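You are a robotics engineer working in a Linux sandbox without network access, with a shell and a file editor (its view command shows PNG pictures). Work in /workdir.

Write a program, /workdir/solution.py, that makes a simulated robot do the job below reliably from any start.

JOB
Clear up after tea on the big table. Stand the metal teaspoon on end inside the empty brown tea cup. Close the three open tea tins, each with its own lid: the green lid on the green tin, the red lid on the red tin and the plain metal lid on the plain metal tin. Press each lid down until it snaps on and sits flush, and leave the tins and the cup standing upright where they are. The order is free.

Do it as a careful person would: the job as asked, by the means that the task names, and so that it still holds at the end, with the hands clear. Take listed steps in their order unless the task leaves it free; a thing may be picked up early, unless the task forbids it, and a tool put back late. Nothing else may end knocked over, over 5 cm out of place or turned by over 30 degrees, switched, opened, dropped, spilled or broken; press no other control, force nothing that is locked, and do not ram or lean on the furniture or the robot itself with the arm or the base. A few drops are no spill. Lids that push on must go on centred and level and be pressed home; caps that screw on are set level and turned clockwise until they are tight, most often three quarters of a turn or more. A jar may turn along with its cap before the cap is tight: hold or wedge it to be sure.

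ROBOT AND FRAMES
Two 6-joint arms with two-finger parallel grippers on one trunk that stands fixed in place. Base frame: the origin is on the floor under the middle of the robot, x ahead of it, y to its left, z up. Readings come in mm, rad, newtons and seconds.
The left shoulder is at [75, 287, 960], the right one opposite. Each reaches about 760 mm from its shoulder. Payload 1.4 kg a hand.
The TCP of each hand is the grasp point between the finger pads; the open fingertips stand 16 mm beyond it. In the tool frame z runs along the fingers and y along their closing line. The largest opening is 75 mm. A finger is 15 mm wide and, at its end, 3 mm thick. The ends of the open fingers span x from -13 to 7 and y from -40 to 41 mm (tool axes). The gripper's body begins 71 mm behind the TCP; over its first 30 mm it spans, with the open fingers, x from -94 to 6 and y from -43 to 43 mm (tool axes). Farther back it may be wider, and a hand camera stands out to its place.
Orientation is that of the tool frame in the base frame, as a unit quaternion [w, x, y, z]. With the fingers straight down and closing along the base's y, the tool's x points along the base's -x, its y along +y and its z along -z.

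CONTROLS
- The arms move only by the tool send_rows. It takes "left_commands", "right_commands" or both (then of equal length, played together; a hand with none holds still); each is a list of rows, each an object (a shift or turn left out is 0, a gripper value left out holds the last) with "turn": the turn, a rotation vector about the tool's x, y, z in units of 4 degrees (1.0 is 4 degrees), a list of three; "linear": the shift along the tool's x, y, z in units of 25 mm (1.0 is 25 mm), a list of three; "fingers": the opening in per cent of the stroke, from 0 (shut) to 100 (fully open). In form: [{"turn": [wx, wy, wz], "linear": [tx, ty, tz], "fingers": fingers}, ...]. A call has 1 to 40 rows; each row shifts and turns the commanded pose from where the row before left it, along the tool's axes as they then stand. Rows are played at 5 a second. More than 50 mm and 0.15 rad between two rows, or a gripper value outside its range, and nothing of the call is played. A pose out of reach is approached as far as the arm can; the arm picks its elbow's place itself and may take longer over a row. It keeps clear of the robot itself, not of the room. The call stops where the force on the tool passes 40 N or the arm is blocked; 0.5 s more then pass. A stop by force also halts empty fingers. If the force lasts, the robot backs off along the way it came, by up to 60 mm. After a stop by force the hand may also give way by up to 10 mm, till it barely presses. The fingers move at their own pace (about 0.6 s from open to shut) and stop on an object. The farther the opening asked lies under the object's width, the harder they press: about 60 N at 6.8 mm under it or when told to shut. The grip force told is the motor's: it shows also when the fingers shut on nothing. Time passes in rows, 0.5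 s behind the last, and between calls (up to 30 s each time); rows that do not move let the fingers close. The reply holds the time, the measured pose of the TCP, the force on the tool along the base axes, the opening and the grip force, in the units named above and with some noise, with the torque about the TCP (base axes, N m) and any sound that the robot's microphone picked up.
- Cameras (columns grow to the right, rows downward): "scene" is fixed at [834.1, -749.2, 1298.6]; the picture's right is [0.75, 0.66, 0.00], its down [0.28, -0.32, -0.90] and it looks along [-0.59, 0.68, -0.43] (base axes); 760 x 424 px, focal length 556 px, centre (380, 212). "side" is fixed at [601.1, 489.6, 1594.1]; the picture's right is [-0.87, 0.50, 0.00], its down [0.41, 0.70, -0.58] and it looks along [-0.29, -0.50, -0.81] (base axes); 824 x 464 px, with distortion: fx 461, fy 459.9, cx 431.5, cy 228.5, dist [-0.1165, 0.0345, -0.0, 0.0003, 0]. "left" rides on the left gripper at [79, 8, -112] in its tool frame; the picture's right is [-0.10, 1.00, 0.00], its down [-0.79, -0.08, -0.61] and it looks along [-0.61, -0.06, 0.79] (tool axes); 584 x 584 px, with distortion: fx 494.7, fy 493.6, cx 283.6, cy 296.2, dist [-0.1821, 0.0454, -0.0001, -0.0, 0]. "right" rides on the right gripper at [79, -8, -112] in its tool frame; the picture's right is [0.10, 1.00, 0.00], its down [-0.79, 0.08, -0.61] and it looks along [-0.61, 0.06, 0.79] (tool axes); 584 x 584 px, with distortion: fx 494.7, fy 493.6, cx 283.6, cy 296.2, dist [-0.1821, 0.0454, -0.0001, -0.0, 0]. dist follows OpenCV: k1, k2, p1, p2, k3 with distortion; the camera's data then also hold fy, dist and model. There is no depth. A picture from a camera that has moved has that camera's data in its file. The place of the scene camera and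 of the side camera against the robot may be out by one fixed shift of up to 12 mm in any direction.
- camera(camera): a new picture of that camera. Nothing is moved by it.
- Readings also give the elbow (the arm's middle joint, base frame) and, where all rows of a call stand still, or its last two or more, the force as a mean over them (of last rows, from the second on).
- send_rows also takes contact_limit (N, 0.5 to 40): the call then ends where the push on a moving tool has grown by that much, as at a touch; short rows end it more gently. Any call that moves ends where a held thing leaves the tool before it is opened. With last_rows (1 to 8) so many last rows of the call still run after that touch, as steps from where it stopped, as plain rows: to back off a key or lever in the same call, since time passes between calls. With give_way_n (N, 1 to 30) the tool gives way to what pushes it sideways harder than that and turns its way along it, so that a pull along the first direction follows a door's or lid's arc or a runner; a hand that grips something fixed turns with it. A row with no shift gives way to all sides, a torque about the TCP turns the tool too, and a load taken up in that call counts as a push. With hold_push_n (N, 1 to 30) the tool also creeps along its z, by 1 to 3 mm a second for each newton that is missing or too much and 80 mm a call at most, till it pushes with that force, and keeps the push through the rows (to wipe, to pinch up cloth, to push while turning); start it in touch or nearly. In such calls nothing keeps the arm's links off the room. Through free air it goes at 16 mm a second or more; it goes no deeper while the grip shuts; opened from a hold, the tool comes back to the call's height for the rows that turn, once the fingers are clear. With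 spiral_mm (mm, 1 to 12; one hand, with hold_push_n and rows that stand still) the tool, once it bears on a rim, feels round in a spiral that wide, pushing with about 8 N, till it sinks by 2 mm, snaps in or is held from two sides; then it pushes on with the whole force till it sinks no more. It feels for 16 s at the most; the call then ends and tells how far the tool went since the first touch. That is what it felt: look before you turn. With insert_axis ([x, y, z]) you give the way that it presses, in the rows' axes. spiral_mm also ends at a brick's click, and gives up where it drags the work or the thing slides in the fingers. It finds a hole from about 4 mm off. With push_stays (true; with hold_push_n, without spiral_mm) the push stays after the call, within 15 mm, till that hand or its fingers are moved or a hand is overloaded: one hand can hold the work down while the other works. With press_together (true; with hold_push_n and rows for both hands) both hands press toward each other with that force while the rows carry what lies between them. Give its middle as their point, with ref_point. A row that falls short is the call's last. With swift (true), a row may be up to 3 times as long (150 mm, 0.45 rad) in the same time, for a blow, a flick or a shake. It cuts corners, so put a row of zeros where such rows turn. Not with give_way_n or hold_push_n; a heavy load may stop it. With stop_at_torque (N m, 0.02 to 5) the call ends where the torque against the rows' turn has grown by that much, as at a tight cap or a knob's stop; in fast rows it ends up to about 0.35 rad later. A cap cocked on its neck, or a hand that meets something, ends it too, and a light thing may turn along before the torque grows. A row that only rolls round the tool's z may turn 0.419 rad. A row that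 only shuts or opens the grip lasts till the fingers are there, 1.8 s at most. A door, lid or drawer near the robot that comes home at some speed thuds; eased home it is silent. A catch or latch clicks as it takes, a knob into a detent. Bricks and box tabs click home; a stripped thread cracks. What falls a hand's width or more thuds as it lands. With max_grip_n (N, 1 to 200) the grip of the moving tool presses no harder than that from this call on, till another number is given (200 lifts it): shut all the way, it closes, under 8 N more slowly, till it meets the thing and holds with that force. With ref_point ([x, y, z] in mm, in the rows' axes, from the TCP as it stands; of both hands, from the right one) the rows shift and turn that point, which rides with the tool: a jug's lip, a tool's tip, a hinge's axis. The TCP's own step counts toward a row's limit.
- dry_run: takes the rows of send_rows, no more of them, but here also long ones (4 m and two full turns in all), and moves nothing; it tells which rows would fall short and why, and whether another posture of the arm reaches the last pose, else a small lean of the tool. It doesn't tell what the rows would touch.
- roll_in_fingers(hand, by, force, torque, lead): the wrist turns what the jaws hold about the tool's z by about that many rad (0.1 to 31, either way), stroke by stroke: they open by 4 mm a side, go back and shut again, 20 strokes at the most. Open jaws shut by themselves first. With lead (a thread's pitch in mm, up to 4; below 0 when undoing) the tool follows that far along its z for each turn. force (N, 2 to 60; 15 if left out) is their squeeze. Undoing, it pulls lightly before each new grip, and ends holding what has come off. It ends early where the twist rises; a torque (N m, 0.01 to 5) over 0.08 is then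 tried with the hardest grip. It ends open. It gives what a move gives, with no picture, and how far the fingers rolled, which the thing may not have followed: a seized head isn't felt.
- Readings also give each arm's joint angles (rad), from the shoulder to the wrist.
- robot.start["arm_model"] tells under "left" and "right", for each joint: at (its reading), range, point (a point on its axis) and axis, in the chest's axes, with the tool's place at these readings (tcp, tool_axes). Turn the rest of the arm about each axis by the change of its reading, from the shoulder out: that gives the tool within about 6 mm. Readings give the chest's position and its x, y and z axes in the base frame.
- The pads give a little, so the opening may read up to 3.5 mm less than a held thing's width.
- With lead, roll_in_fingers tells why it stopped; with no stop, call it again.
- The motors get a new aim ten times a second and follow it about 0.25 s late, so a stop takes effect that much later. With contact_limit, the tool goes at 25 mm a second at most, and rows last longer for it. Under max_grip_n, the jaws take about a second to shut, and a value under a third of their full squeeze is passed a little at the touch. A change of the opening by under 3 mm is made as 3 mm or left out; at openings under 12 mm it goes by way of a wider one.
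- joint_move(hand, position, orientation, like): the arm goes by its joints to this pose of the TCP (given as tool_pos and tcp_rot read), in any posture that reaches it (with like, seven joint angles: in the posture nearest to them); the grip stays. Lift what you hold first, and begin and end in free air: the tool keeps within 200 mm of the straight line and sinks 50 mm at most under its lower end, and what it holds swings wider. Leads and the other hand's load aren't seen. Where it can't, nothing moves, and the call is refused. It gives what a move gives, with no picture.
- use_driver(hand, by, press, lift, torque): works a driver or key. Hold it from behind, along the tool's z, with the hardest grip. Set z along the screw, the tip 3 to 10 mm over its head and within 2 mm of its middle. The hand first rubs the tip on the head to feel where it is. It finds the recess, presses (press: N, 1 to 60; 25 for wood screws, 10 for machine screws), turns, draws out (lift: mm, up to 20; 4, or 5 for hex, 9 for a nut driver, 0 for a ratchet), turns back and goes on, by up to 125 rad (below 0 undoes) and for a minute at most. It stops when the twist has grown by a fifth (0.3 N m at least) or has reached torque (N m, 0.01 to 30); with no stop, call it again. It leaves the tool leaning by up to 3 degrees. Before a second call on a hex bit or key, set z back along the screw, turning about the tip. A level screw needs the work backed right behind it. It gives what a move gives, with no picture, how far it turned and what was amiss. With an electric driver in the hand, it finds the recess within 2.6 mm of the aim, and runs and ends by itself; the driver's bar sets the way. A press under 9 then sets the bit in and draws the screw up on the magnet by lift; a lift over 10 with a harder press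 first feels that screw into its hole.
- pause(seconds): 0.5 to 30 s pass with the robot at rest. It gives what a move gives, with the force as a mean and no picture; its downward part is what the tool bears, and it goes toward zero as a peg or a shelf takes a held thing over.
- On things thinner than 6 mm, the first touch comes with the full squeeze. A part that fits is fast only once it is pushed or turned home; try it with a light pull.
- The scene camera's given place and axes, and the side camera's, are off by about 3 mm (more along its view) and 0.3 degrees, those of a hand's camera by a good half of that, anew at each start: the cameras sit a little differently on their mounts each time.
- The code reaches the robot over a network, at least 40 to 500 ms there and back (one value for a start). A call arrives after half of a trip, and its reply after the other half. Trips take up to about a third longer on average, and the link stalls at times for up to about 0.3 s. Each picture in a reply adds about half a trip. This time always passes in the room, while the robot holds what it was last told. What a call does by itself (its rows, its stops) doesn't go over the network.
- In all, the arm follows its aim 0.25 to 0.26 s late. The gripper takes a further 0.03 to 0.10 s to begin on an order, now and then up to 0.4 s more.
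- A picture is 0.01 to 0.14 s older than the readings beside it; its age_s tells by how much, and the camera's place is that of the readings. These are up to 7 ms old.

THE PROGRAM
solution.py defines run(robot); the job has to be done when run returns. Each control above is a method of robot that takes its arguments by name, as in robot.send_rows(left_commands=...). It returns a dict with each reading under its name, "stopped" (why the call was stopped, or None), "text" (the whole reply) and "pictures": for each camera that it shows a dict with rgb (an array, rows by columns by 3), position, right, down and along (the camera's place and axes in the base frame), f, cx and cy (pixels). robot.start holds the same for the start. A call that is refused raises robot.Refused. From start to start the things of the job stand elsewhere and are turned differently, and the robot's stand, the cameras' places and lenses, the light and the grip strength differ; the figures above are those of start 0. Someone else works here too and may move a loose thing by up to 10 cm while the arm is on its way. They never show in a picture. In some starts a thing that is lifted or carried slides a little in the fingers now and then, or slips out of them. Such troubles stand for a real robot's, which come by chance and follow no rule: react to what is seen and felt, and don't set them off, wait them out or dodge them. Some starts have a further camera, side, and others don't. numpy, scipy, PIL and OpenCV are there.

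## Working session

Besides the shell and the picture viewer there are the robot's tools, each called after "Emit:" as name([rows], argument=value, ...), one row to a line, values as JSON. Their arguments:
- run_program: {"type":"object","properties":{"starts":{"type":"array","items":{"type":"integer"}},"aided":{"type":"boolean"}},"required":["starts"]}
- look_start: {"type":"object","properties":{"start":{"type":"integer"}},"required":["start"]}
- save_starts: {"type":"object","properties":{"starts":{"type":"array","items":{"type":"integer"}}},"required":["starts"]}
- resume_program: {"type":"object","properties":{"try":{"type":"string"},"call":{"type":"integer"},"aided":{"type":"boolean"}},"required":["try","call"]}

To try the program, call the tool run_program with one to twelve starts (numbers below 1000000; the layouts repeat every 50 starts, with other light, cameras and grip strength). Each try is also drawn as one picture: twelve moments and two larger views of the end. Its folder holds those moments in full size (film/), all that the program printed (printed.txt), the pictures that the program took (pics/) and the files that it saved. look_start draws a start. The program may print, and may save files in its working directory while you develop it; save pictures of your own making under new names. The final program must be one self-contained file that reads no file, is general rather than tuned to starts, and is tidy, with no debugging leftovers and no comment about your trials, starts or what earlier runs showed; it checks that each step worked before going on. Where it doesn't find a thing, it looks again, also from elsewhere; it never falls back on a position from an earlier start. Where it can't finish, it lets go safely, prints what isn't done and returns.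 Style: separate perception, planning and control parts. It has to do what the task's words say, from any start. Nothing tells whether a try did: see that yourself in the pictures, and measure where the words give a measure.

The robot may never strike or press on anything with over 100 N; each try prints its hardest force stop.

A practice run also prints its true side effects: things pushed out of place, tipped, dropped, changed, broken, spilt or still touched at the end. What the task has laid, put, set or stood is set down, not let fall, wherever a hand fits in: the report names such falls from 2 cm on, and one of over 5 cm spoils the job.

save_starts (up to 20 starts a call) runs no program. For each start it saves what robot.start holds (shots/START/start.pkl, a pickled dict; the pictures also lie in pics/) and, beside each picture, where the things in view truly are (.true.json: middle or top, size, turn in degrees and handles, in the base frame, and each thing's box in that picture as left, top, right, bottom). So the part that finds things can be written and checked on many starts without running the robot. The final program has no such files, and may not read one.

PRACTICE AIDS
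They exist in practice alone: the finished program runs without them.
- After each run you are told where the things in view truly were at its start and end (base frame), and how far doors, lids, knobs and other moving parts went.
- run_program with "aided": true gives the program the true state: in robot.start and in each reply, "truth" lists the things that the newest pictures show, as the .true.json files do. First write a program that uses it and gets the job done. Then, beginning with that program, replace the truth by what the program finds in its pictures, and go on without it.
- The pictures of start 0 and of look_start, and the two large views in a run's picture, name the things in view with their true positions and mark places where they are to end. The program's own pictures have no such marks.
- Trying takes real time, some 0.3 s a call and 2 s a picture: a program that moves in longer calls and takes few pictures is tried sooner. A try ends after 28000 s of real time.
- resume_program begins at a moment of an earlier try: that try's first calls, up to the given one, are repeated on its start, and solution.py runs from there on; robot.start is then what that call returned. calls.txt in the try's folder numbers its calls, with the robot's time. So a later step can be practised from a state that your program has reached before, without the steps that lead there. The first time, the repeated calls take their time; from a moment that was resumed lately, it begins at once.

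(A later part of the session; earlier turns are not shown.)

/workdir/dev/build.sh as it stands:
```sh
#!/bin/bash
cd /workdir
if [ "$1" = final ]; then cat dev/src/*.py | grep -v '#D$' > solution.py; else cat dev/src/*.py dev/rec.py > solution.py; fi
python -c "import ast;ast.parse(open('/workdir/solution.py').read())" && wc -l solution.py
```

```bash
cd /workdir && cat dev/src/40_control.py dev/src/50_job.py dev/rec.py dev/lib.py dev/logs.py
```

```text
# ============================================================ control

class Setback(Exception):
    """A step did not work out; the job may try it again."""


class Arm:
    """Brings one hand to true poses, although its joints are soft and stick."""

    LAG = np.array([3.0, 9.0, 9.0, 5.0, 5.0, 5.0]) * 1e-3
    CLOSE_ENOUGH = np.array([1.0, 1.5, 1.5, 3.0, 3.0, 4.0]) * 1e-3
    STIFFNESS = np.array([80.0, 80.0, 80.0, 60.0, 10.0, 10.0]) * 1e3

    def __init__(self, robot, side):
        self.robot, self.side = robot, side
        self.model = ArmModel(robot.start, side)
        self.read(robot.start)
        self.aim = self.joints

    @property
    def pose(self):
        return self.model.pose(self.joints)

    def read(self, reply):
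        self.joints = self.model.kinematics.inverse(read_pose(reply, self.side))
        self.opening = reply[f"{self.side}_grip_width"]
        self.heard = str(reply.get("heard", ""))

    def send(self, rows):
        for first in range(0, len(rows), 40):
            reply = self.robot.send_rows(**{f"{self.side}_commands": rows[first:first + 40]})
            self.read(reply)
            if reply["stopped"]:
                self.aim = self.joints
                raise Setback(reply["stopped"])

    def follow(self, aims, turn_rate=0.13, rest=1):
        """Lead the commanded pose through these joint angles, in rows of allowed size."""
        kinematics, rows = self.model.kinematics, []
        at = kinematics.pose(self.aim)
        for before, aim in zip([self.aim] + aims, aims):
            whole = at.inverse().then(kinematics.pose(aim))
            count = int(max(length(whole.pos) / 45, length(turn_of(whole.axes)) / turn_rate)) + 1
            for joints in np.linspace(before, aim, count + 1)[1:]:
                step = at.inverse().then(kinematics.pose(joints))
                rows.append({"linear": (step.pos / 25).tolist(), "turn": (turn_of(step.axes) / (4 * DEG)).tolist()})
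                at = kinematics.pose(joints)
        self.aim = aims[-1]
        self.send(rows + [{"linear": [0.0, 0.0, 0.0]}] * rest)

    def move(self, *goals, step=30.0):
        """Take the TCP along straight lines, easing in and out, each joint led by its friction's lag."""
        start, joints, aims = self.pose, self.joints, []
        lead = np.clip(self.aim - joints, -self.LAG, self.LAG)
        for goal in goals:
            first, last = joints, self.model.joints(goal)
            count = int(max(length(goal.pos - start.pos) / step, np.abs(last - first).max() / 0.09)) + 2
            for part in (1 - np.cos(np.linspace(0, np.pi, count + 1)[1:])) / 2:
                axes = self.model.pose(first + part * (last - first)).axes
                before, joints = joints, self.model.joints(Pose(start.pos + part * (goal.pos - start.pos), axes))
                lead = np.where(np.abs(joints - before) > 3e-4, np.sign(joints - before) * self.LAG, lead)
                aims.append(joints + lead)
            start = goal
        self.follow(aims)

    def settle(self, goal, within=1.0, tries=6):
        """Work off what friction leaves of a move, till the TCP is that near to the goal."""
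        target = self.model.joints(goal)
        for _ in range(tries):
            if length((goal.pos - self.pose.pos) * [1, 1, 0.6]) < within:
                break
            miss, pull = target - self.joints, self.aim - self.joints
            way = np.sign(miss)
            lead = way * np.maximum(way * pull, 0.7 * self.LAG)
            self.follow([np.where(np.abs(miss) > self.CLOSE_ENOUGH, target + lead, self.aim)])
        note('  settle', self.pose.pos - goal.pos, np.degrees(turn_of(self.pose.axes @ goal.axes.T)), _)  #D

    def nudge(self, shift, count=1):
        """Shift the commanded pose, whatever the hand is touching."""
        aimed = self.model.pose(self.aim)
        self.follow([self.model.joints(aimed.shifted(part * shift)) for part in np.linspace(0, 1, count + 1)[1:]])

    def bear(self, pose, force):
        """Hold a pose and push with a force there, by stretching each joint's spring as far as it takes."""
        joints = self.model.joints(pose)
        self.follow([joints + self.model.kinematics.levers(joints) @ force / self.STIFFNESS], turn_rate=0.03)

    def set_fingers(self, opening):
        self.send([{"fingers": 100 * opening / OPEN}, {"linear": [0.0, 0.0, 0.0]}])

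    def look(self):
        view = View(self.robot.camera(camera=self.side)["pictures"][self.side], self.model, self.opening)
        self.joints = view.joints
        return view


# ============================================================ the job

COLOURS = ("green", "red", "metal")
ATTEMPTS = 5


class Hand:
    """One arm with its planner, and what it carries."""

    def __init__(self, arm, scene):
        self.arm, self.scene = arm, scene
        self.planner = Planner(arm.model, scene)
        self.outward = np.sign(arm.model.kinematics.foot[1])
        self.shape = self.held = None

    def load(self):
        return self.held.apply(self.shape.hull()) if self.held else NO_LOAD

    def travel(self, goal):
        """Go up, over the things, and down to the goal."""
        ends = self.arm.pose, goal
        up, over = (self.planner.hover(pose, self.load()) for pose in ends)
        way = [pose for pose, end in zip((up, over), ends) if length(pose.pos - end.pos) > 3]
        self.arm.move(*way, goal)

    def park(self):
        rest = Pose(self.arm.model.kinematics.foot + [200, 150 * self.outward, 40], hand_axes(0.0, 5 * DEG))
        if length(self.arm.pose.pos - rest.pos) > 40:
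            self.travel(rest)

    def look(self):
        """A picture, with what a held lid hides left out."""
        view = self.arm.look()
        if isinstance(self.shape, Round):
            held = find_in_hand(view, self.shape, self.held)
            if held is None:
                raise Setback("the lid is not seen between the fingers")
            self.held = held
            note('  held', held.pos, np.degrees(turn_of(turn_between(lid_in_hand(30*DEG).axes[:,2], held.axes[:,2]))))  #D
            view.cover(view.hand.apply(self.load()))
        return view

    def look_at(self, point, yaw):
        """A picture of a point from above, in a list that is empty if the arm cannot get there."""
        pose = self.planner.viewpoint(point, yaw)
        if pose is None:
            return []
        self.travel(pose)
        return [self.look()]

    def sweep(self, turn=0.0):
        """Pictures of this arm's half of the table."""
        points = ((370, 270, 14), (520, 270, 100), (520, 90, 100), (370, 90, 14))
        return [view for x, y, height in points
                for view in self.look_at(np.array([x, y * self.outward, TABLE + height]), -turn * self.outward)]

    def spot(self, name):
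        """Look where a thing was and, if it is gone, round about; whether it was found."""
        place = self.scene.place_of(name)
        bearing = self.arm.model.bearing(place)
        for ahead, aside, turn in ((0, 0, 0), (-70, 0, 0), (60, 0, 0), (0, 80, -0.5), (0, -80, 0.5)):
            if name in self.scene.take_in(self.look_at(place + rot_z(bearing) @ [ahead, aside, 0], bearing + turn)):
                note('spot', name, self.scene.place_of(name), ahead, aside)  #D
                return True
        self.scene.forget(name)
        return False

    def let_go(self, opening, retreat):
        self.arm.set_fingers(opening)
        self.shape = self.held = None
        self.arm.move(self.arm.pose.shifted(retreat), step=8.0)


class LidWork:
    """Takes one lid to its tin and presses it home."""

    TILT = 6 * DEG

    def __init__(self, hand, lid, tin, plan):
        self.hand, self.arm, self.scene = hand, hand.arm, hand.scene
        self.lid, self.tin, self.yaw, self.pitch = lid, tin, plan.yaw, plan.pitch
        self.shape = self.scene.shapes[lid]

    def take(self):
        """Slide the open fingers round the lid from behind, which centres it, and shut them."""
        self.arm.set_fingers(OPEN)
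        self.hand.travel(lid_way(self.scene.places[self.lid], self.yaw, self.pitch)[0])
        fix = self.scene.confirm(self.hand.look(), self.lid)
        if fix is None:
            raise Setback(f"the {self.lid} is not where it was")
        note('lid', fix.pos, fix.score)  #D
        _, behind, grasp = lid_way(fix.pos, self.yaw, self.pitch)
        self.arm.move(behind, step=12.0)
        self.arm.settle(behind)
        for _ in range(3):
            self.arm.move(grasp, step=3.0)
            self.arm.settle(grasp, within=2.0, tries=3)
            view = self.hand.look()
            held = find_in_hand(view, self.shape, lid_in_hand(self.pitch))
            if held is None:
                raise Setback(f"the {self.lid} did not come between the fingers")
            top = view.hand.apply(held.pos)
            grasp = lid_way(top, self.yaw, self.pitch)[2]
            note('  round', top - fix.pos, grasp.pos - view.hand.pos)  #D
            if length(grasp.pos - view.hand.pos) < 4.0:
                break
        self.arm.set_fingers(0.0)
        note('  shut', self.arm.opening)  #D
        if self.arm.opening < 2 * self.shape.radius - 7:
            raise Setback(f"the fingers missed the {self.lid}")
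        self.hand.shape, self.hand.held = self.shape, held
        self.arm.move(self.arm.pose.shifted(25 * UP), step=8.0)

    def hand_with(self, mouth, tilt=0.0):
        """The hand's pose with the middle of the lid's mouth there and its near edge lowered by tilt."""
        axes = hand_axes(self.yaw, self.pitch)
        axis = np.cos(tilt) * UP - np.sin(tilt) * heading(self.yaw)
        axes = turn_between(axes @ self.hand.held.axes[:, 2], axis) @ axes
        return Pose(mouth - axes @ self.hand.held.apply(-self.shape.height * UP), axes)

    def mouth(self):
        return self.arm.pose.then(self.hand.held).apply(-self.shape.height * UP)

    def face_tin(self):
        """Carry the lid to just short of the tin; the middle of the tin's top, or None if it is not there."""
        merit, self.yaw = self.hand.planner.approach(self.tin, self.pitch, self.hand.load())
        if merit < POOR:
            raise Setback(f"the {self.tin} cannot be reached with the lid")
        self.hand.travel(self.hand_with(self.scene.places[self.tin] - 35 * heading(self.yaw) + 27 * UP))
        fix = self.scene.confirm(self.hand.look(), self.tin)
        note('tin', fix and (fix.pos, fix.score, fix.seen))  #D
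        return fix and fix.pos

    def hook(self, top):
        """Hook the lid's near edge behind the neck and slide it on till it drops over; whether it did."""
        frame = rot_z(self.yaw)
        start = self.hand_with(top + frame @ [-7, 0, 11], self.TILT)
        self.arm.move(start, step=8.0)
        self.arm.settle(start)
        fix = fit(self.hand.look(), self.scene.shapes[self.tin], standing(top), (3.0, 3.0, 1.0), 0.3 * DEG)
        note('  tin again', fix.pos - top, fix.score, fix.seen)  #D
        if fix.score < 0.45:
            return False
        top = fix.pos
        ahead, aside, over = (self.mouth() - top) @ frame
        self.arm.nudge(frame @ [-7 - ahead, -aside, -over - 2], count=4)
        for _ in range(16):
            ahead, aside, over = (self.mouth() - top) @ frame
            note('  hook', np.array([ahead, aside, over]))  #D
            if over < -9:
                return True
            if ahead > 4:
                break
            pressed = (self.arm.pose.pos - self.arm.model.pose(self.arm.aim).pos)[2]
            self.arm.nudge(frame @ [1.5 if over < 4 else 0.0, -0.5 * aside, -1.5 if pressed < 14 else 0.0])
        return False

    def press(self):
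        """Level the lid and push ever harder; whether it was heard to snap."""
        seat = self.hand_with(self.mouth())
        snapped = False
        for force in range(4, 42, 3):
            try:
                self.arm.bear(seat.shifted((self.arm.pose.pos - seat.pos)[2] * UP), -force * UP)
            except Setback as e:
                note('  press stopped', force, e)  #D
                snapped = "snap" in self.arm.heard
                break
            note('  press', force, self.arm.pose.pos - seat.pos, self.arm.heard)  #D
            if "snap" in self.arm.heard:
                snapped = True
                break
        for _ in range(2):
            self.arm.bear(seat.shifted((self.arm.pose.pos - seat.pos)[2] * UP), -1.0 * UP)
        return snapped

    def put_on(self):
        for _ in range(ATTEMPTS):
            top = self.face_tin()
            if top is None:
                if not self.hand.spot(self.tin):
                    break
            elif self.hook(top):
                snapped = self.press()
                self.hand.let_go(OPEN, 15 * UP - 40 * heading(self.yaw))
                return snapped
            else:
                self.arm.move(self.arm.pose.shifted(25 * UP), step=8.0)
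        raise Setback(f"the {self.lid} did not go onto the {self.tin}")


class SpoonWork:
    """Takes the spoon by its handle and stands it in the cup, or lays it down more handily."""

    def __init__(self, hand, grip):
        self.hand, self.arm, self.scene, self.grip = hand, hand.arm, hand.scene, grip

    def come_down(self, goal):
        near = goal.shifted(15 * UP)
        self.hand.travel(near)
        self.arm.settle(near, within=1.5)
        self.arm.move(goal, step=4.0)
        self.arm.settle(goal, within=1.2, tries=3)

    def take(self):
        self.arm.set_fingers(SPOON_OPENING)
        self.come_down(self.grip.hand_for(self.scene.spoon))
        self.hand.look()  #D
        self.arm.set_fingers(0.0)
        self.hand.look()  #D
        self.hand.shape, self.hand.held = SPOON, self.grip.held()
        self.arm.move(self.arm.pose.shifted(25 * UP), step=8.0)
        note('spoon grip', self.arm.opening)  #D
        self.hand.look()  #D
        if self.arm.opening < 1.0:
            raise Setback("the fingers missed the spoon")

    def lay(self, spoon):
        self.come_down(self.grip.hand_for(spoon))
        self.scene.spoon = spoon
        self.hand.let_go(SPOON_OPENING, 30 * UP)

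    def stand(self):
        if not self.hand.spot("cup"):
            raise Setback("the cup is not found")
        merit, yaw, lean = self.hand.planner.into_cup(self.grip)
        note('into cup', merit, yaw / DEG, lean / DEG)  #D
        if merit < POOR:
            raise Setback("the cup cannot be reached with the spoon")
        goal = self.grip.hand_for(spoon_in_cup(self.scene.places["cup"], yaw, lean))
        entry = goal.shifted(CUP_ENTRY * UP)
        self.hand.travel(entry)
        self.arm.settle(entry, within=2.0)
        self.hand.look()  #D
        self.arm.move(goal.shifted(12 * UP), step=8.0)
        self.hand.look()  #D
        self.arm.move(goal, step=4.0)
        self.arm.settle(goal, within=2.0, tries=2)
        self.scene.forget("spoon")
        self.hand.let_go(SPOON_OPENING + 15, -45 * goal.axes[:, 2] + 15 * UP)
        self.hand.look()  #D


class Job:
    def __init__(self, robot):
        arms = [Arm(robot, side) for side in ("left", "right")]
        self.scene = Scene([arm.model for arm in arms])
        self.hands = {arm.side: Hand(arm, self.scene) for arm in arms}
        self.planners = [hand.planner for hand in self.hands.values()]
        self.left_to_do = [f"{colour} tin" for colour in COLOURS] + ["spoon"]

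    def use(self, side):
        """The hand of that side, with the other one out of its way."""
        for hand in self.hands.values():
            if hand.arm.side != side:
                hand.park()
        return self.hands[side]

    def survey(self, turn=0.0):
        views = []
        for side in self.hands:
            hand = self.use(side)
            hand.arm.set_fingers(OPEN)
            own = hand.sweep(turn)
            centre_camera(hand.arm.model, own)
            views += own
        self.scene.take_in(views)
        note('survey', {k: v[:2].round() for k, v in self.scene.places.items()}, self.scene.place_of('spoon'))  #D
        note('errors', [(np.degrees(m.errors[:6]).round(1), m.errors[6:].round(), m.mount_error[1].round(1)) for m in self.scene.models])  #D

    def know(self, *names):
        for turn in (0.5, -0.4, 0.0, None):
            missing = [name for name in names if self.scene.place_of(name) is None]
            if missing and turn is None:
                raise Setback("not found: " + ", ".join(missing))
            if missing:
                self.survey(turn)

    def fresh_plan(self, name, make_plan):
        """The plan for a thing, made after the hand that is to carry it out has seen it from above."""
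        plan = make_plan()
        for _ in range(3):
            if plan.merit < POOR:
                break
            side = plan.side
            if not self.use(side).spot(name):
                raise Setback(f"the {name} is not where it was")
            plan = make_plan()
            if plan.side == side and plan.merit >= POOR:
                note('plan', name, plan)  #D
                return plan
        raise Setback(f"no way to take the {name}")

    def close(self, tin):
        lid = tin.replace("tin", "lid")
        self.know(lid, tin)
        plan = self.fresh_plan(lid, lambda: max(planner.plan_lid(lid, tin) for planner in self.planners))
        work = LidWork(self.use(plan.side), lid, tin, plan)
        work.take()
        snapped = work.put_on()
        self.scene.put_together(lid, tin)
        fix = self.scene.confirm(work.hand.look(), tin)  #D
        note('closed', snapped, fix and (fix.pos, fix.score))  #D
        self.left_to_do.remove(tin)

    def stand_spoon(self, _):
        self.know("spoon", "cup")
        plan = self.fresh_plan("spoon", lambda: plan_spoon(self.planners, self.scene))
        work = SpoonWork(self.use(plan.side), plan.grip)
        work.take()
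        if plan.lay_at:
            work.lay(plan.lay_at)
        else:
            work.stand()
            self.left_to_do.remove("spoon")

    def do(self):
        self.survey()
        for name in list(self.left_to_do):
            for _ in range(ATTEMPTS):
                if name in self.left_to_do:
                    try:
                        (self.stand_spoon if name == "spoon" else self.close)(name)
                    except Setback as setback:
                        print(f"{name}: {setback}")
                        for hand in self.hands.values():
                            if hand.held:
                                return
        for hand in self.hands.values():
            hand.park()
        print("not done: " + ", ".join(self.left_to_do) if self.left_to_do else "all done")


def run(robot):
    Job(robot).do()

import pickle as _pk, traceback as _tb
np.set_printoptions(precision=1, suppress=True, linewidth=200, legacy='1.25')
def note(*a):
    s=' '.join(f'{x:.2f}' if isinstance(x,float) else str(x) for x in a)
    REC.notes.append(f'[{len(REC.log)-1}] '+s); REC.log.append(('note',{}, {},s)) if False else None
class _Rec:
    def __init__(s, robot):
        s._r = robot; s.start = robot.start; s.Refused = robot.Refused; s.log = [('start', {}, robot.start, '')]; s.tag=''; s.notes=[]
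    def __getattr__(s, name):
        fn = getattr(s._r, name)
        def call(**k):
            r = fn(**k)
            c = dict(r)
            if c.get('pictures'):
                c['pictures'] = {n: {**p, 'rgb': cv2.imencode('.png', p['rgb'])[1]} for n, p in c['pictures'].items()}
            s.log.append((name, k, c, s.tag))
            if r.get('stopped') or r.get('heard'): note('!!', r.get('stopped'), r.get('heard'))
            return r
        return call
_run = run
_print = print
def print(*a): note('PRINT',*a); _print(*a)
def run(robot):
    global REC
    REC = r = _Rec(robot)
    try: _run(r)
    except Exception:
        note(_tb.format_exc()); raise
    finally:
        _pk.dump(r.log, open('log.pkl', 'wb')); open('notes.txt','w').write('\n'.join(r.notes)+'\n')
import sys,glob,pickle,time
sys.path.insert(0,'/workdir/dev')
for _f in sorted(glob.glob('/workdir/dev/src/*.py')): exec(compile(open(_f).read(),_f,'exec'))
from logs import *
def note(*a): pass
np.set_printoptions(precision=2, suppress=True, linewidth=200)
def q2R(q): return Rotation.from_quat([q[1],q[2],q[3],q[0]]).as_matrix()
def models_of(s): return {n:ArmModel(s,n) for n in ('left','right')}
def true_things(tr):
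    out={}
    for base,names in (('tea caddy',('green tin','red tin')),('tea caddy lid',('green lid','red lid'))):
        for t in tr:
            if t['name']==base and 'size' in t: out.setdefault(base,[]).append(t)
    one={'tea tin':'metal tin','tea tin lid':'metal lid','brown tea cup':'cup','teaspoon':'spoon'}
    res=[(one[t['name']],t) for t in tr if t['name'] in one and 'size' in t]
    for base,kind in (('tea caddy','tin'),('tea caddy lid','lid')):
        for t in out.get(base,[]): res.append((('green ' if t['centre'][1]<-70 else 'red ')+kind,t))
    return dict(res)
def views_of(path):
    L=readlog(path); M=models_of(L[0][2]); out=[]
    for name,k,r,tag in L:
        if 'left_tool_pos' in r: last=r
        if name!='camera': continue
        for n,p in r['pictures'].items():
            if n in M:
                v=View(p,M[n],last[n+'_grip_width']); v.rgb=p['rgb']; v.tag=tag; v.arm=n; v.truth=true_things(r.get('truth') or []); v.last=last
                out.append(v)
    return M,out
def true_calibrate(M,V,skip=('cup',)):
    S=[]
    for v in V:
        if v.eye[2]>1030: S+=[Sighting(n,v,SHAPES[n],f) for n,f in find_round_things(v,SHAPES)]
    calibrate(list(M.values()),S)
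    def ttop(s):
        t=s.view.truth.get(s.name); return None if t is None else np.array(t['centre'][:2])
    for rnd in range(3):
        S=[s for s in S if s.name not in skip and ttop(s) is not None and length(s.measure()[0][:2]-ttop(s))<25 and s.score>.7]
        def res(e):
            for m,o in zip(M.values(),e.reshape(2,-1)): m.errors=o[:9]; m.mount_error=o[9:]
            for v in V: v.place()
            ms=[s.measure() for s in S]
            return np.concatenate([np.r_[m.strain(),m.mount_error/1.5] for m in M.values()]+[np.r_[a,(p[:2]-ttop(s))/1.] for (p,a),s in zip(ms,S)])
        e=least_squares(res,np.concatenate([np.r_[m.errors,m.mount_error] for m in M.values()]),x_scale=np.tile([DEG]*6+[3]*6,2),loss='cauchy',f_scale=3).x; res(e)
        if rnd==2: break
        S=[]
        for v in V:
            for n,t in v.truth.items():
                if n in SHAPES and t.get('tilt',0)==0 and t['foot_top_z'][0]<742:
                    P=np.r_[t['centre'][:2],TABLE+SHAPES[n].height]
                    if (P-v.eye)@v.axes[:,2]<60: continue
                    f=fit(v,SHAPES[n],standing(P),6,1.5*DEG)
                    if f.seen>.6: S.append(Sighting(n,v,SHAPES[n],f))
    return S
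def loadV(st):
    out=[]
    for d in pickle.load(open(f'/tmp/V{st}.pkl','rb')):
        v=View.__new__(View); v.__dict__.update(d); out.append(v)
    return out
SHAPES=Scene([]).shapes
import pickle, cv2, numpy as np
def readlog(path):
    L=pickle.load(open(path,'rb'))
    for name,k,r,tag in L:
        for n,p in (r.get('pictures') or {}).items():
            if p['rgb'].ndim<3 or p['rgb'].shape[-1]!=3: p['rgb']=cv2.imdecode(p['rgb'],cv2.IMREAD_UNCHANGED)
    return L
def shots(path):
    """(tag, camera, picture, last reading, truth)"""
    out=[]
    for name,k,r,tag in readlog(path):
        if 'time_s' in r and 'left_tool_pos' in r: last=r
        for n,p in (r.get('pictures') or {}).items(): out.append((tag if name!='start' else 'start',n,p,last,r.get('truth')))
    return out
def sheet(imgs,cols,size,path):
    T=[cv2.resize(np.ascontiguousarray(i),size,interpolation=cv2.INTER_AREA) for i in imgs]
    while len(T)%cols: T.append(np.zeros_like(T[0]))
    cv2.imwrite(path,np.vstack([np.hstack(T[i:i+cols]) for i in range(0,len(T),cols)])[...,::-1])
```

```bash
cd /workdir && bash dev/build.sh
```

```text
1368 solution.py
```

Emit:
run_program(starts=[0], aided=true)

```text
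start 0: the program ran to its end; ended at 362 s after 186 calls; force stops 0; side effects: none; picture: runs/010_start0/film.png
truly, at the start (base frame, mm): tea caddy middle [542.0, -261.0, 794.0], turned -133.0 degrees; tea caddy middle [521.0, 68.0, 794.0], turned 67.0 degrees; tea tin middle [540.0, -119.0, 805.0], turned -172.0 degrees; teaspoon middle [438.0, -45.0, 747.0], turned 91.0 degrees; brown tea cup middle [484.0, 301.0, 779.0], turned -99.0 degrees; tea caddy lid middle [400.0, 90.0, 754.0], turned 90.0 degrees; tea caddy lid middle [400.0, -290.0, 754.0], turned 90.0 degrees; tea tin lid middle [390.0, -170.0, 754.0], turned 90.0 degrees
truly, at the end (base frame, mm): tea caddy middle [539.0, -262.0, 794.0], turned -129.0 degrees; tea caddy middle [521.0, 67.0, 794.0], turned 71.0 degrees; tea tin middle [539.0, -120.0, 805.0], turned -172.0 degrees; teaspoon middle [493.0, 279.0, 809.0], turned 105.0 degrees; brown tea cup middle [484.0, 301.0, 779.0], turned -99.0 degrees; tea caddy lid middle [539.0, -262.0, 839.0], turned 94.0 degrees; kitchen timer middle [450.0, 785.0, 915.0], turned -180.0 degrees; kitchen timer start key middle [416.0, 809.0, 930.0], slid to -0.0 (shut 0.0, open 3.0); kitchen timer seconds key middle [450.0, 809.0, 930.0], slid to -0.0 (shut 0.0, open 3.0); takoyaki griddle switch middle [611.0, -390.0, 770.0], turned to -0.0 degrees (shut 0.0, open 20.0); pickle press screw middle [680.0, 521.0, 980.0], turned to 0.0 degrees (shut 0.0, open 2160.0); pickle press spindle middle [680.0, 530.0, 947.0], slid to 0.0 (shut 0.0, open 121.0); kitchen timer minute key middle [484.0, 809.0, 930.0], slid to -0.0 (shut 0.0, open 3.0); pickle press plate middle [680.0, 530.0, 875.0], slid to -0.0 (shut 0.0, open 25.0)
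truly, parts that move: takoyaki griddle switch turns from 0 (shut) to 20 (open) degrees: -0 at the start, -0 to -0 on the way, -0 at the end; coffee mill crank turns from 0 (shut) to 360 (open) degrees: -0 at the start, -0 to -0 on the way, -0 at the end; coffee mill drawer slides from 0 (shut) to 70 (open) mm: -0 at the start, -0 to -0 on the way, -0 at the end; pickle press screw turns from 0 (shut) to 2160 (open) degrees: 0 at the start, 0 to 0 on the way, 0 at the end; pickle press spindle slides from 0 (shut) to 121 (open) mm: 0 at the start, 0 to 0 on the way, 0 at the end; pickle press plate slides from 0 (shut) to 25 (open) mm: -0 at the start, -0 to -0 on the way, -0 at the end; kitchen timer start key slides from 0 (shut) to 3 (open) mm: -0 at the start, -0 to -0 on the way, -0 at the end; kitchen timer seconds key slides from 0 (shut) to 3 (open) mm: -0 at the start, -0 to -0 on the way, -0 at the end
all done
```

View /workdir/runs/010_start0/film.png

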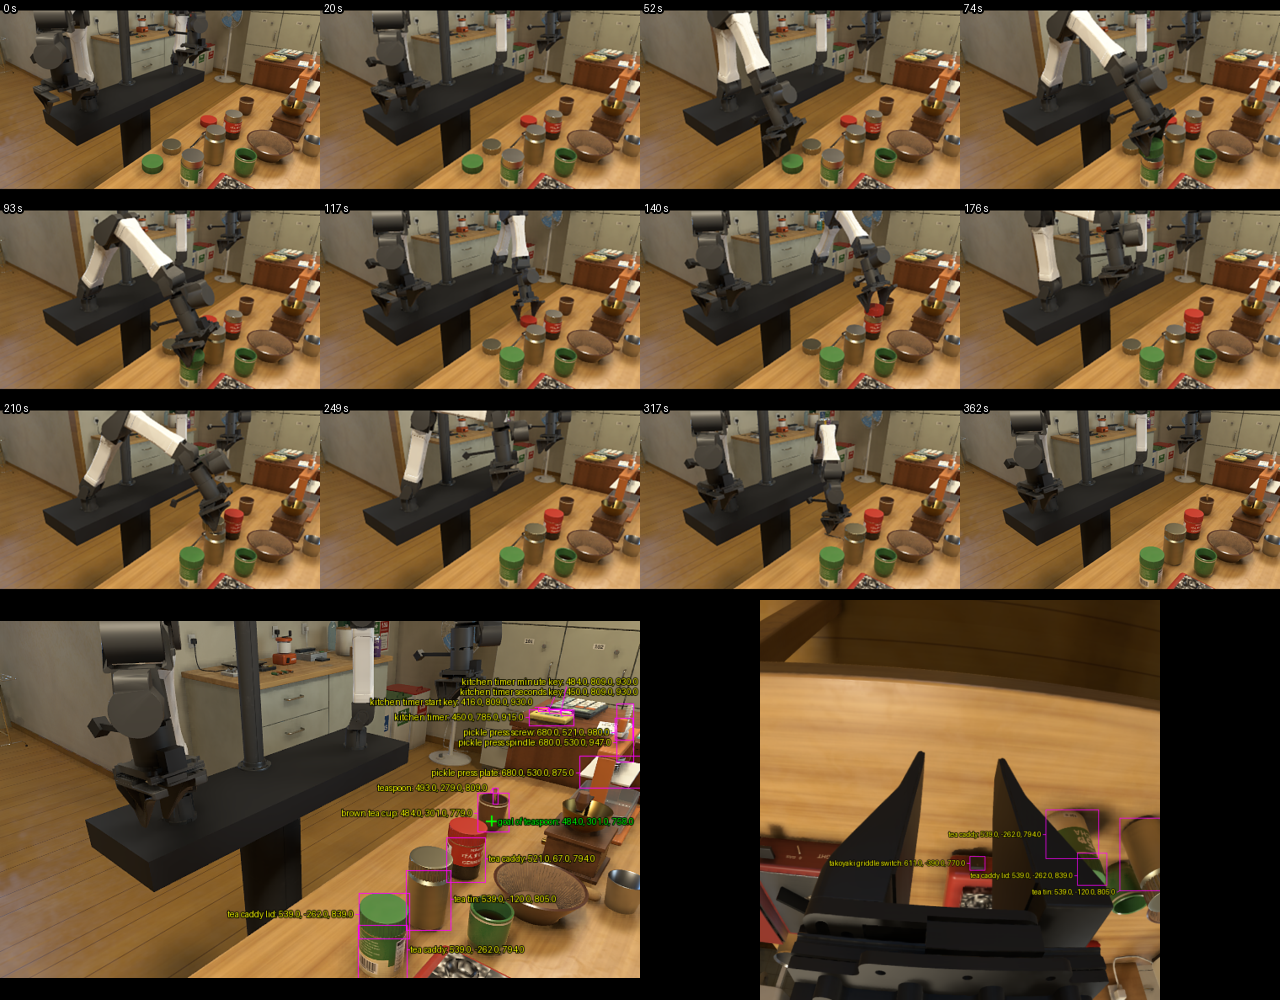

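```bash
cd /workdir && ls runs/010_start0 runs/010_start0/film && cat runs/010_start0/notes.txt
```

```text
runs/010_start0:
calls.txt
film
film.png
log.pkl
notes.txt
pics
printed.txt
solution.py

runs/010_start0/film:
00_0s.png
01_20s.png
02_52s.png
03_74s.png
04_93s.png
05_117s.png
06_140s.png
07_176s.png
08_210s.png
09_249s.png
10_317s.png
11_362s.png
[20] survey {'red lid': array([403.,  96.]), 'cup': array([487., 308.]), 'red tin': array([526.,  74.]), 'metal tin': array([ 543., -114.]), 'metal lid': array([ 392., -165.]), 'green lid': array([ 402., -285.]), 'green tin': array([ 546., -257.])} [439.9 -39.9 740.1]
[20] errors [(array([-0.1,  0.2, -0.3, -2.1, -0.2,  0.9]), array([-7.,  5.,  5.]), 1.3), (array([ 0.2,  0. , -0.5, -0.9,  0.9,  0.9]), array([-4.,  5.,  3.]), -3.1)]
[22] spot green lid [ 402.2 -286.5  768. ] 0 0
[22] plan green lid LidPlan(merit=17.57270747609104, side='right', yaw=0.03941652248730052, pitch=0.5235987755982988)
[25] lid [ 403.5 -285.7  768.5] 0.86
[27]   settle [ 0.7 -0.6  0.1] [-0.2 -0.1  0. ] 1
[28]   settle [1.8 0.7 0.4] [ 0.2 -0.3  0. ] 0
[29]   round [ 1.1  1.2 -0.2] [-0.7  0.6 -1.2]
[30]   shut 73.10
[33]   held [-1.4  0.3 -3.7] [ 0.1 -0.4 -0.1]
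[33] tin (array([ 546.6, -255.6,  850.1]), 0.7236996627539033, 0.5333333333333333)
[36]   settle [ 0.5  0.3 -0.4] [0.3 0.1 0. ] 2
[37]   held [-1.   0.1 -5. ] [ 0.   0.8 -0. ]
[37]   tin again [ 0.2 -0.6  0.5] 0.72 0.55
[38]   hook [-3.9  0.3  1.1]
[39]   hook [-3.7  0.1 -0.6]
[40]   hook [-3.3 -0.2 -0.8]
[41]   hook [-0.8 -0.8 -0.7]
[42]   hook [-0.1 -0.8 -6.4]
[43]   hook [ 0.  -0.6 -9.4]
[44]   press 4 [-2.   0.2 -8.2] 
[45]   press 7 [ -3.1  -0.2 -13.7] 
[46]   press 10 [ -3.3  -1.3 -14.8] 
[47]   press 13 [ -3.5  -0.9 -15.3] 
[48] !! None snap
[48]   press 16 [ -4.1  -0.6 -16.4] snap
[53] closed True (array([ 543.4, -256.3,  855.1]), 0.7951064702373151)
[56] spot red lid [402.7  94.9 768. ] 0 0
[56] plan red lid LidPlan(merit=16.876564249050574, side='left', yaw=-0.5396774410801205, pitch=0.5235987755982988)
[59] lid [404.2  95.6 769.2] 0.86
[61]   settle [ 0.   0.5 -1.2] [ 0.2 -0.2  0.2] 1
[62]   settle [-0.  -0.2  1.4] [-0.2 -0.1  0.1] 0
[63]   round [ 1.  -0.7  0.3] [ 1.  -0.2 -1.4]
[64]   shut 72.70
[67]   held [-2.3  0.7 -2.5] [ 0.4  0.  -0.2]
[67] tin (array([525.8,  74.2, 849.9]), 0.7431704832853593, 0.5611111111111111)
[69]   settle [-0.1  0.2 -0.7] [0.2 0.1 0. ] 1
[70]   held [-2.2  0.7 -2.7] [ 0.2  0.1 -0.1]
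[70]   tin again [-0.4 -0.6  1. ] 0.74 0.56
[71]   hook [-2.9 -0.4  3.9]
[72]   hook [-3.   0.2  1.6]
[73]   hook [-2.8  0.4 -2. ]
[74]   hook [-1.4  0.6 -2.3]
[75]   hook [ 1.  -0.  -2.2]
[76]   hook [ 2.5 -0.3 -2.3]
[77]   hook [  2.2  -0.2 -11. ]
[78]   press 4 [ -2.2   0.7 -10. ] 
[79]   press 7 [ -1.9   0.6 -12.6] 
[80]   press 10 [ -2.6  -0.2 -13.1] 
[81]   press 13 [ -3.    0.4 -13.9] 
[82]   press 16 [ -3.2   0.9 -14.8] 
[83]   press 19 [ -3.3   0.9 -15.3] 
[84]   press 22 [ -3.5   0.8 -15.7] 
[85] !! None snap
[85]   press 25 [ -5.4   2.4 -21. ] snap
[90] closed True (array([524. ,  72.2, 855. ]), 0.8043811455071691)
[93] spot metal lid [ 392.7 -164.6  768. ] 0 0
[93] plan metal lid LidPlan(merit=17.10395060282888, side='right', yaw=0.38675406157866055, pitch=0.5235987755982988)
[96] lid [ 393.7 -163.3  768.5] 0.80
[98]   settle [ 0.5 -0.7 -0.6] [-0.2 -0.3 -0.3] 1
[99]   settle [1.4 1.  0.9] [ 0.1 -0.1 -0.1] 0
[100]   round [ 0.8  0.6 -0.6] [-0.7 -0.2 -1.4]
[101]   shut 71.00
[104]   held [-1.   0.3 -3.8] [-0.  -0.3  0. ]
[104] tin (array([ 545.5, -114.1,  871.9]), 0.8130995714039438, 0.46195652173913043)
[111]   settle [-2.   0.3 -2.6] [-0.2  0.5 -0. ] 5
[112]   held [-1.   0.3 -3.9] [ 0.  -0.2 -0. ]
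[112]   tin again [-0.3  2.5  1. ] 0.82 0.40
[113]   hook [-5.8 -1.3  8.6]
[114]   hook [-5.7 -1.1  7.5]
[115]   hook [-5.7 -0.9  7. ]
[116]   hook [-5.1 -0.5  5.9]
[117]   hook [-4.9 -0.6  3.9]
[118]   hook [-4.9 -0.5  0.8]
[119]   hook [-4.7  0.  -1.9]
[120]   hook [-4.3  0.2 -2. ]
[121]   hook [-1.   0.2 -4.5]
[122]   hook [-0.5  0.6 -7.9]
[123]   hook [ 0.2  0.4 -9.9]
[124]   press 4 [ -2.5  -2.  -11.9] 
[125]   press 7 [ -1.3  -2.2 -14.3] 
[126]   press 10 [ -2.1  -1.9 -15.2] 
[127]   press 13 [ -2.4  -1.5 -15.6] 
[128]   press 16 [ -2.2  -2.1 -16.5] 
[129] !! None snap
[129]   press 19 [ -2.   -3.8 -18.3] snap
[134] closed True (array([ 542.8, -113.1,  876.6]), 0.7811393761323226)
[136] spot spoon [440.2 -38.5 739.9] 0 0
[136] plan spoon SpoonPlan(merit=10.17001515624515, side='right', grip=SpoonGrip(facing=1, pitch=0.0, along=-42.0), lay_at=Pose(pos=array([440.2, -38.5, 739.9]), axes=array([[ 1., -0.,  0.],
       [ 0.,  1.,  0.],
       [ 0.,  0.,  1.]])))
[139]   settle [-1.  -0.5 -0.2] [-0.   0.4 -0.1] 1
[143]   settle [-0.4 -0.8  2.8] [-0.3  0.1  0.1] 2
[147] spoon grip 7.30
[151]   settle [ 0.4  0.4 -0.5] [ 0.2  0.1 -0.2] 2
[155]   settle [-2.2 -1.4  2.9] [-0.2  0.5  0.2] 2
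[162] spot spoon [434.8 -40.  740.1] -70 0
[162] plan spoon SpoonPlan(merit=14.996661391424297, side='left', grip=SpoonGrip(facing=1, pitch=0.2792526803190927, along=-42.0), lay_at=None)
[166]   settle [-0.5 -0.7 -0.9] [ 0.1 -0.2 -0.1] 2
[170]   settle [-3.   2.7  1.7] [ 0.7  0.7 -0.2] 2
[174] spoon grip 7.30
[177] spot cup [486.4 310.6 818. ] 0 0
[177] into cup 15.03 105.00 20.00
[178]   settle [-0.9 -0.5  0.6] [0.6 0.2 0.4] 0
[182]   settle [-0.2  0.4  0.7] [0.4 0.2 0.1] 0
[186] PRINT all done
```

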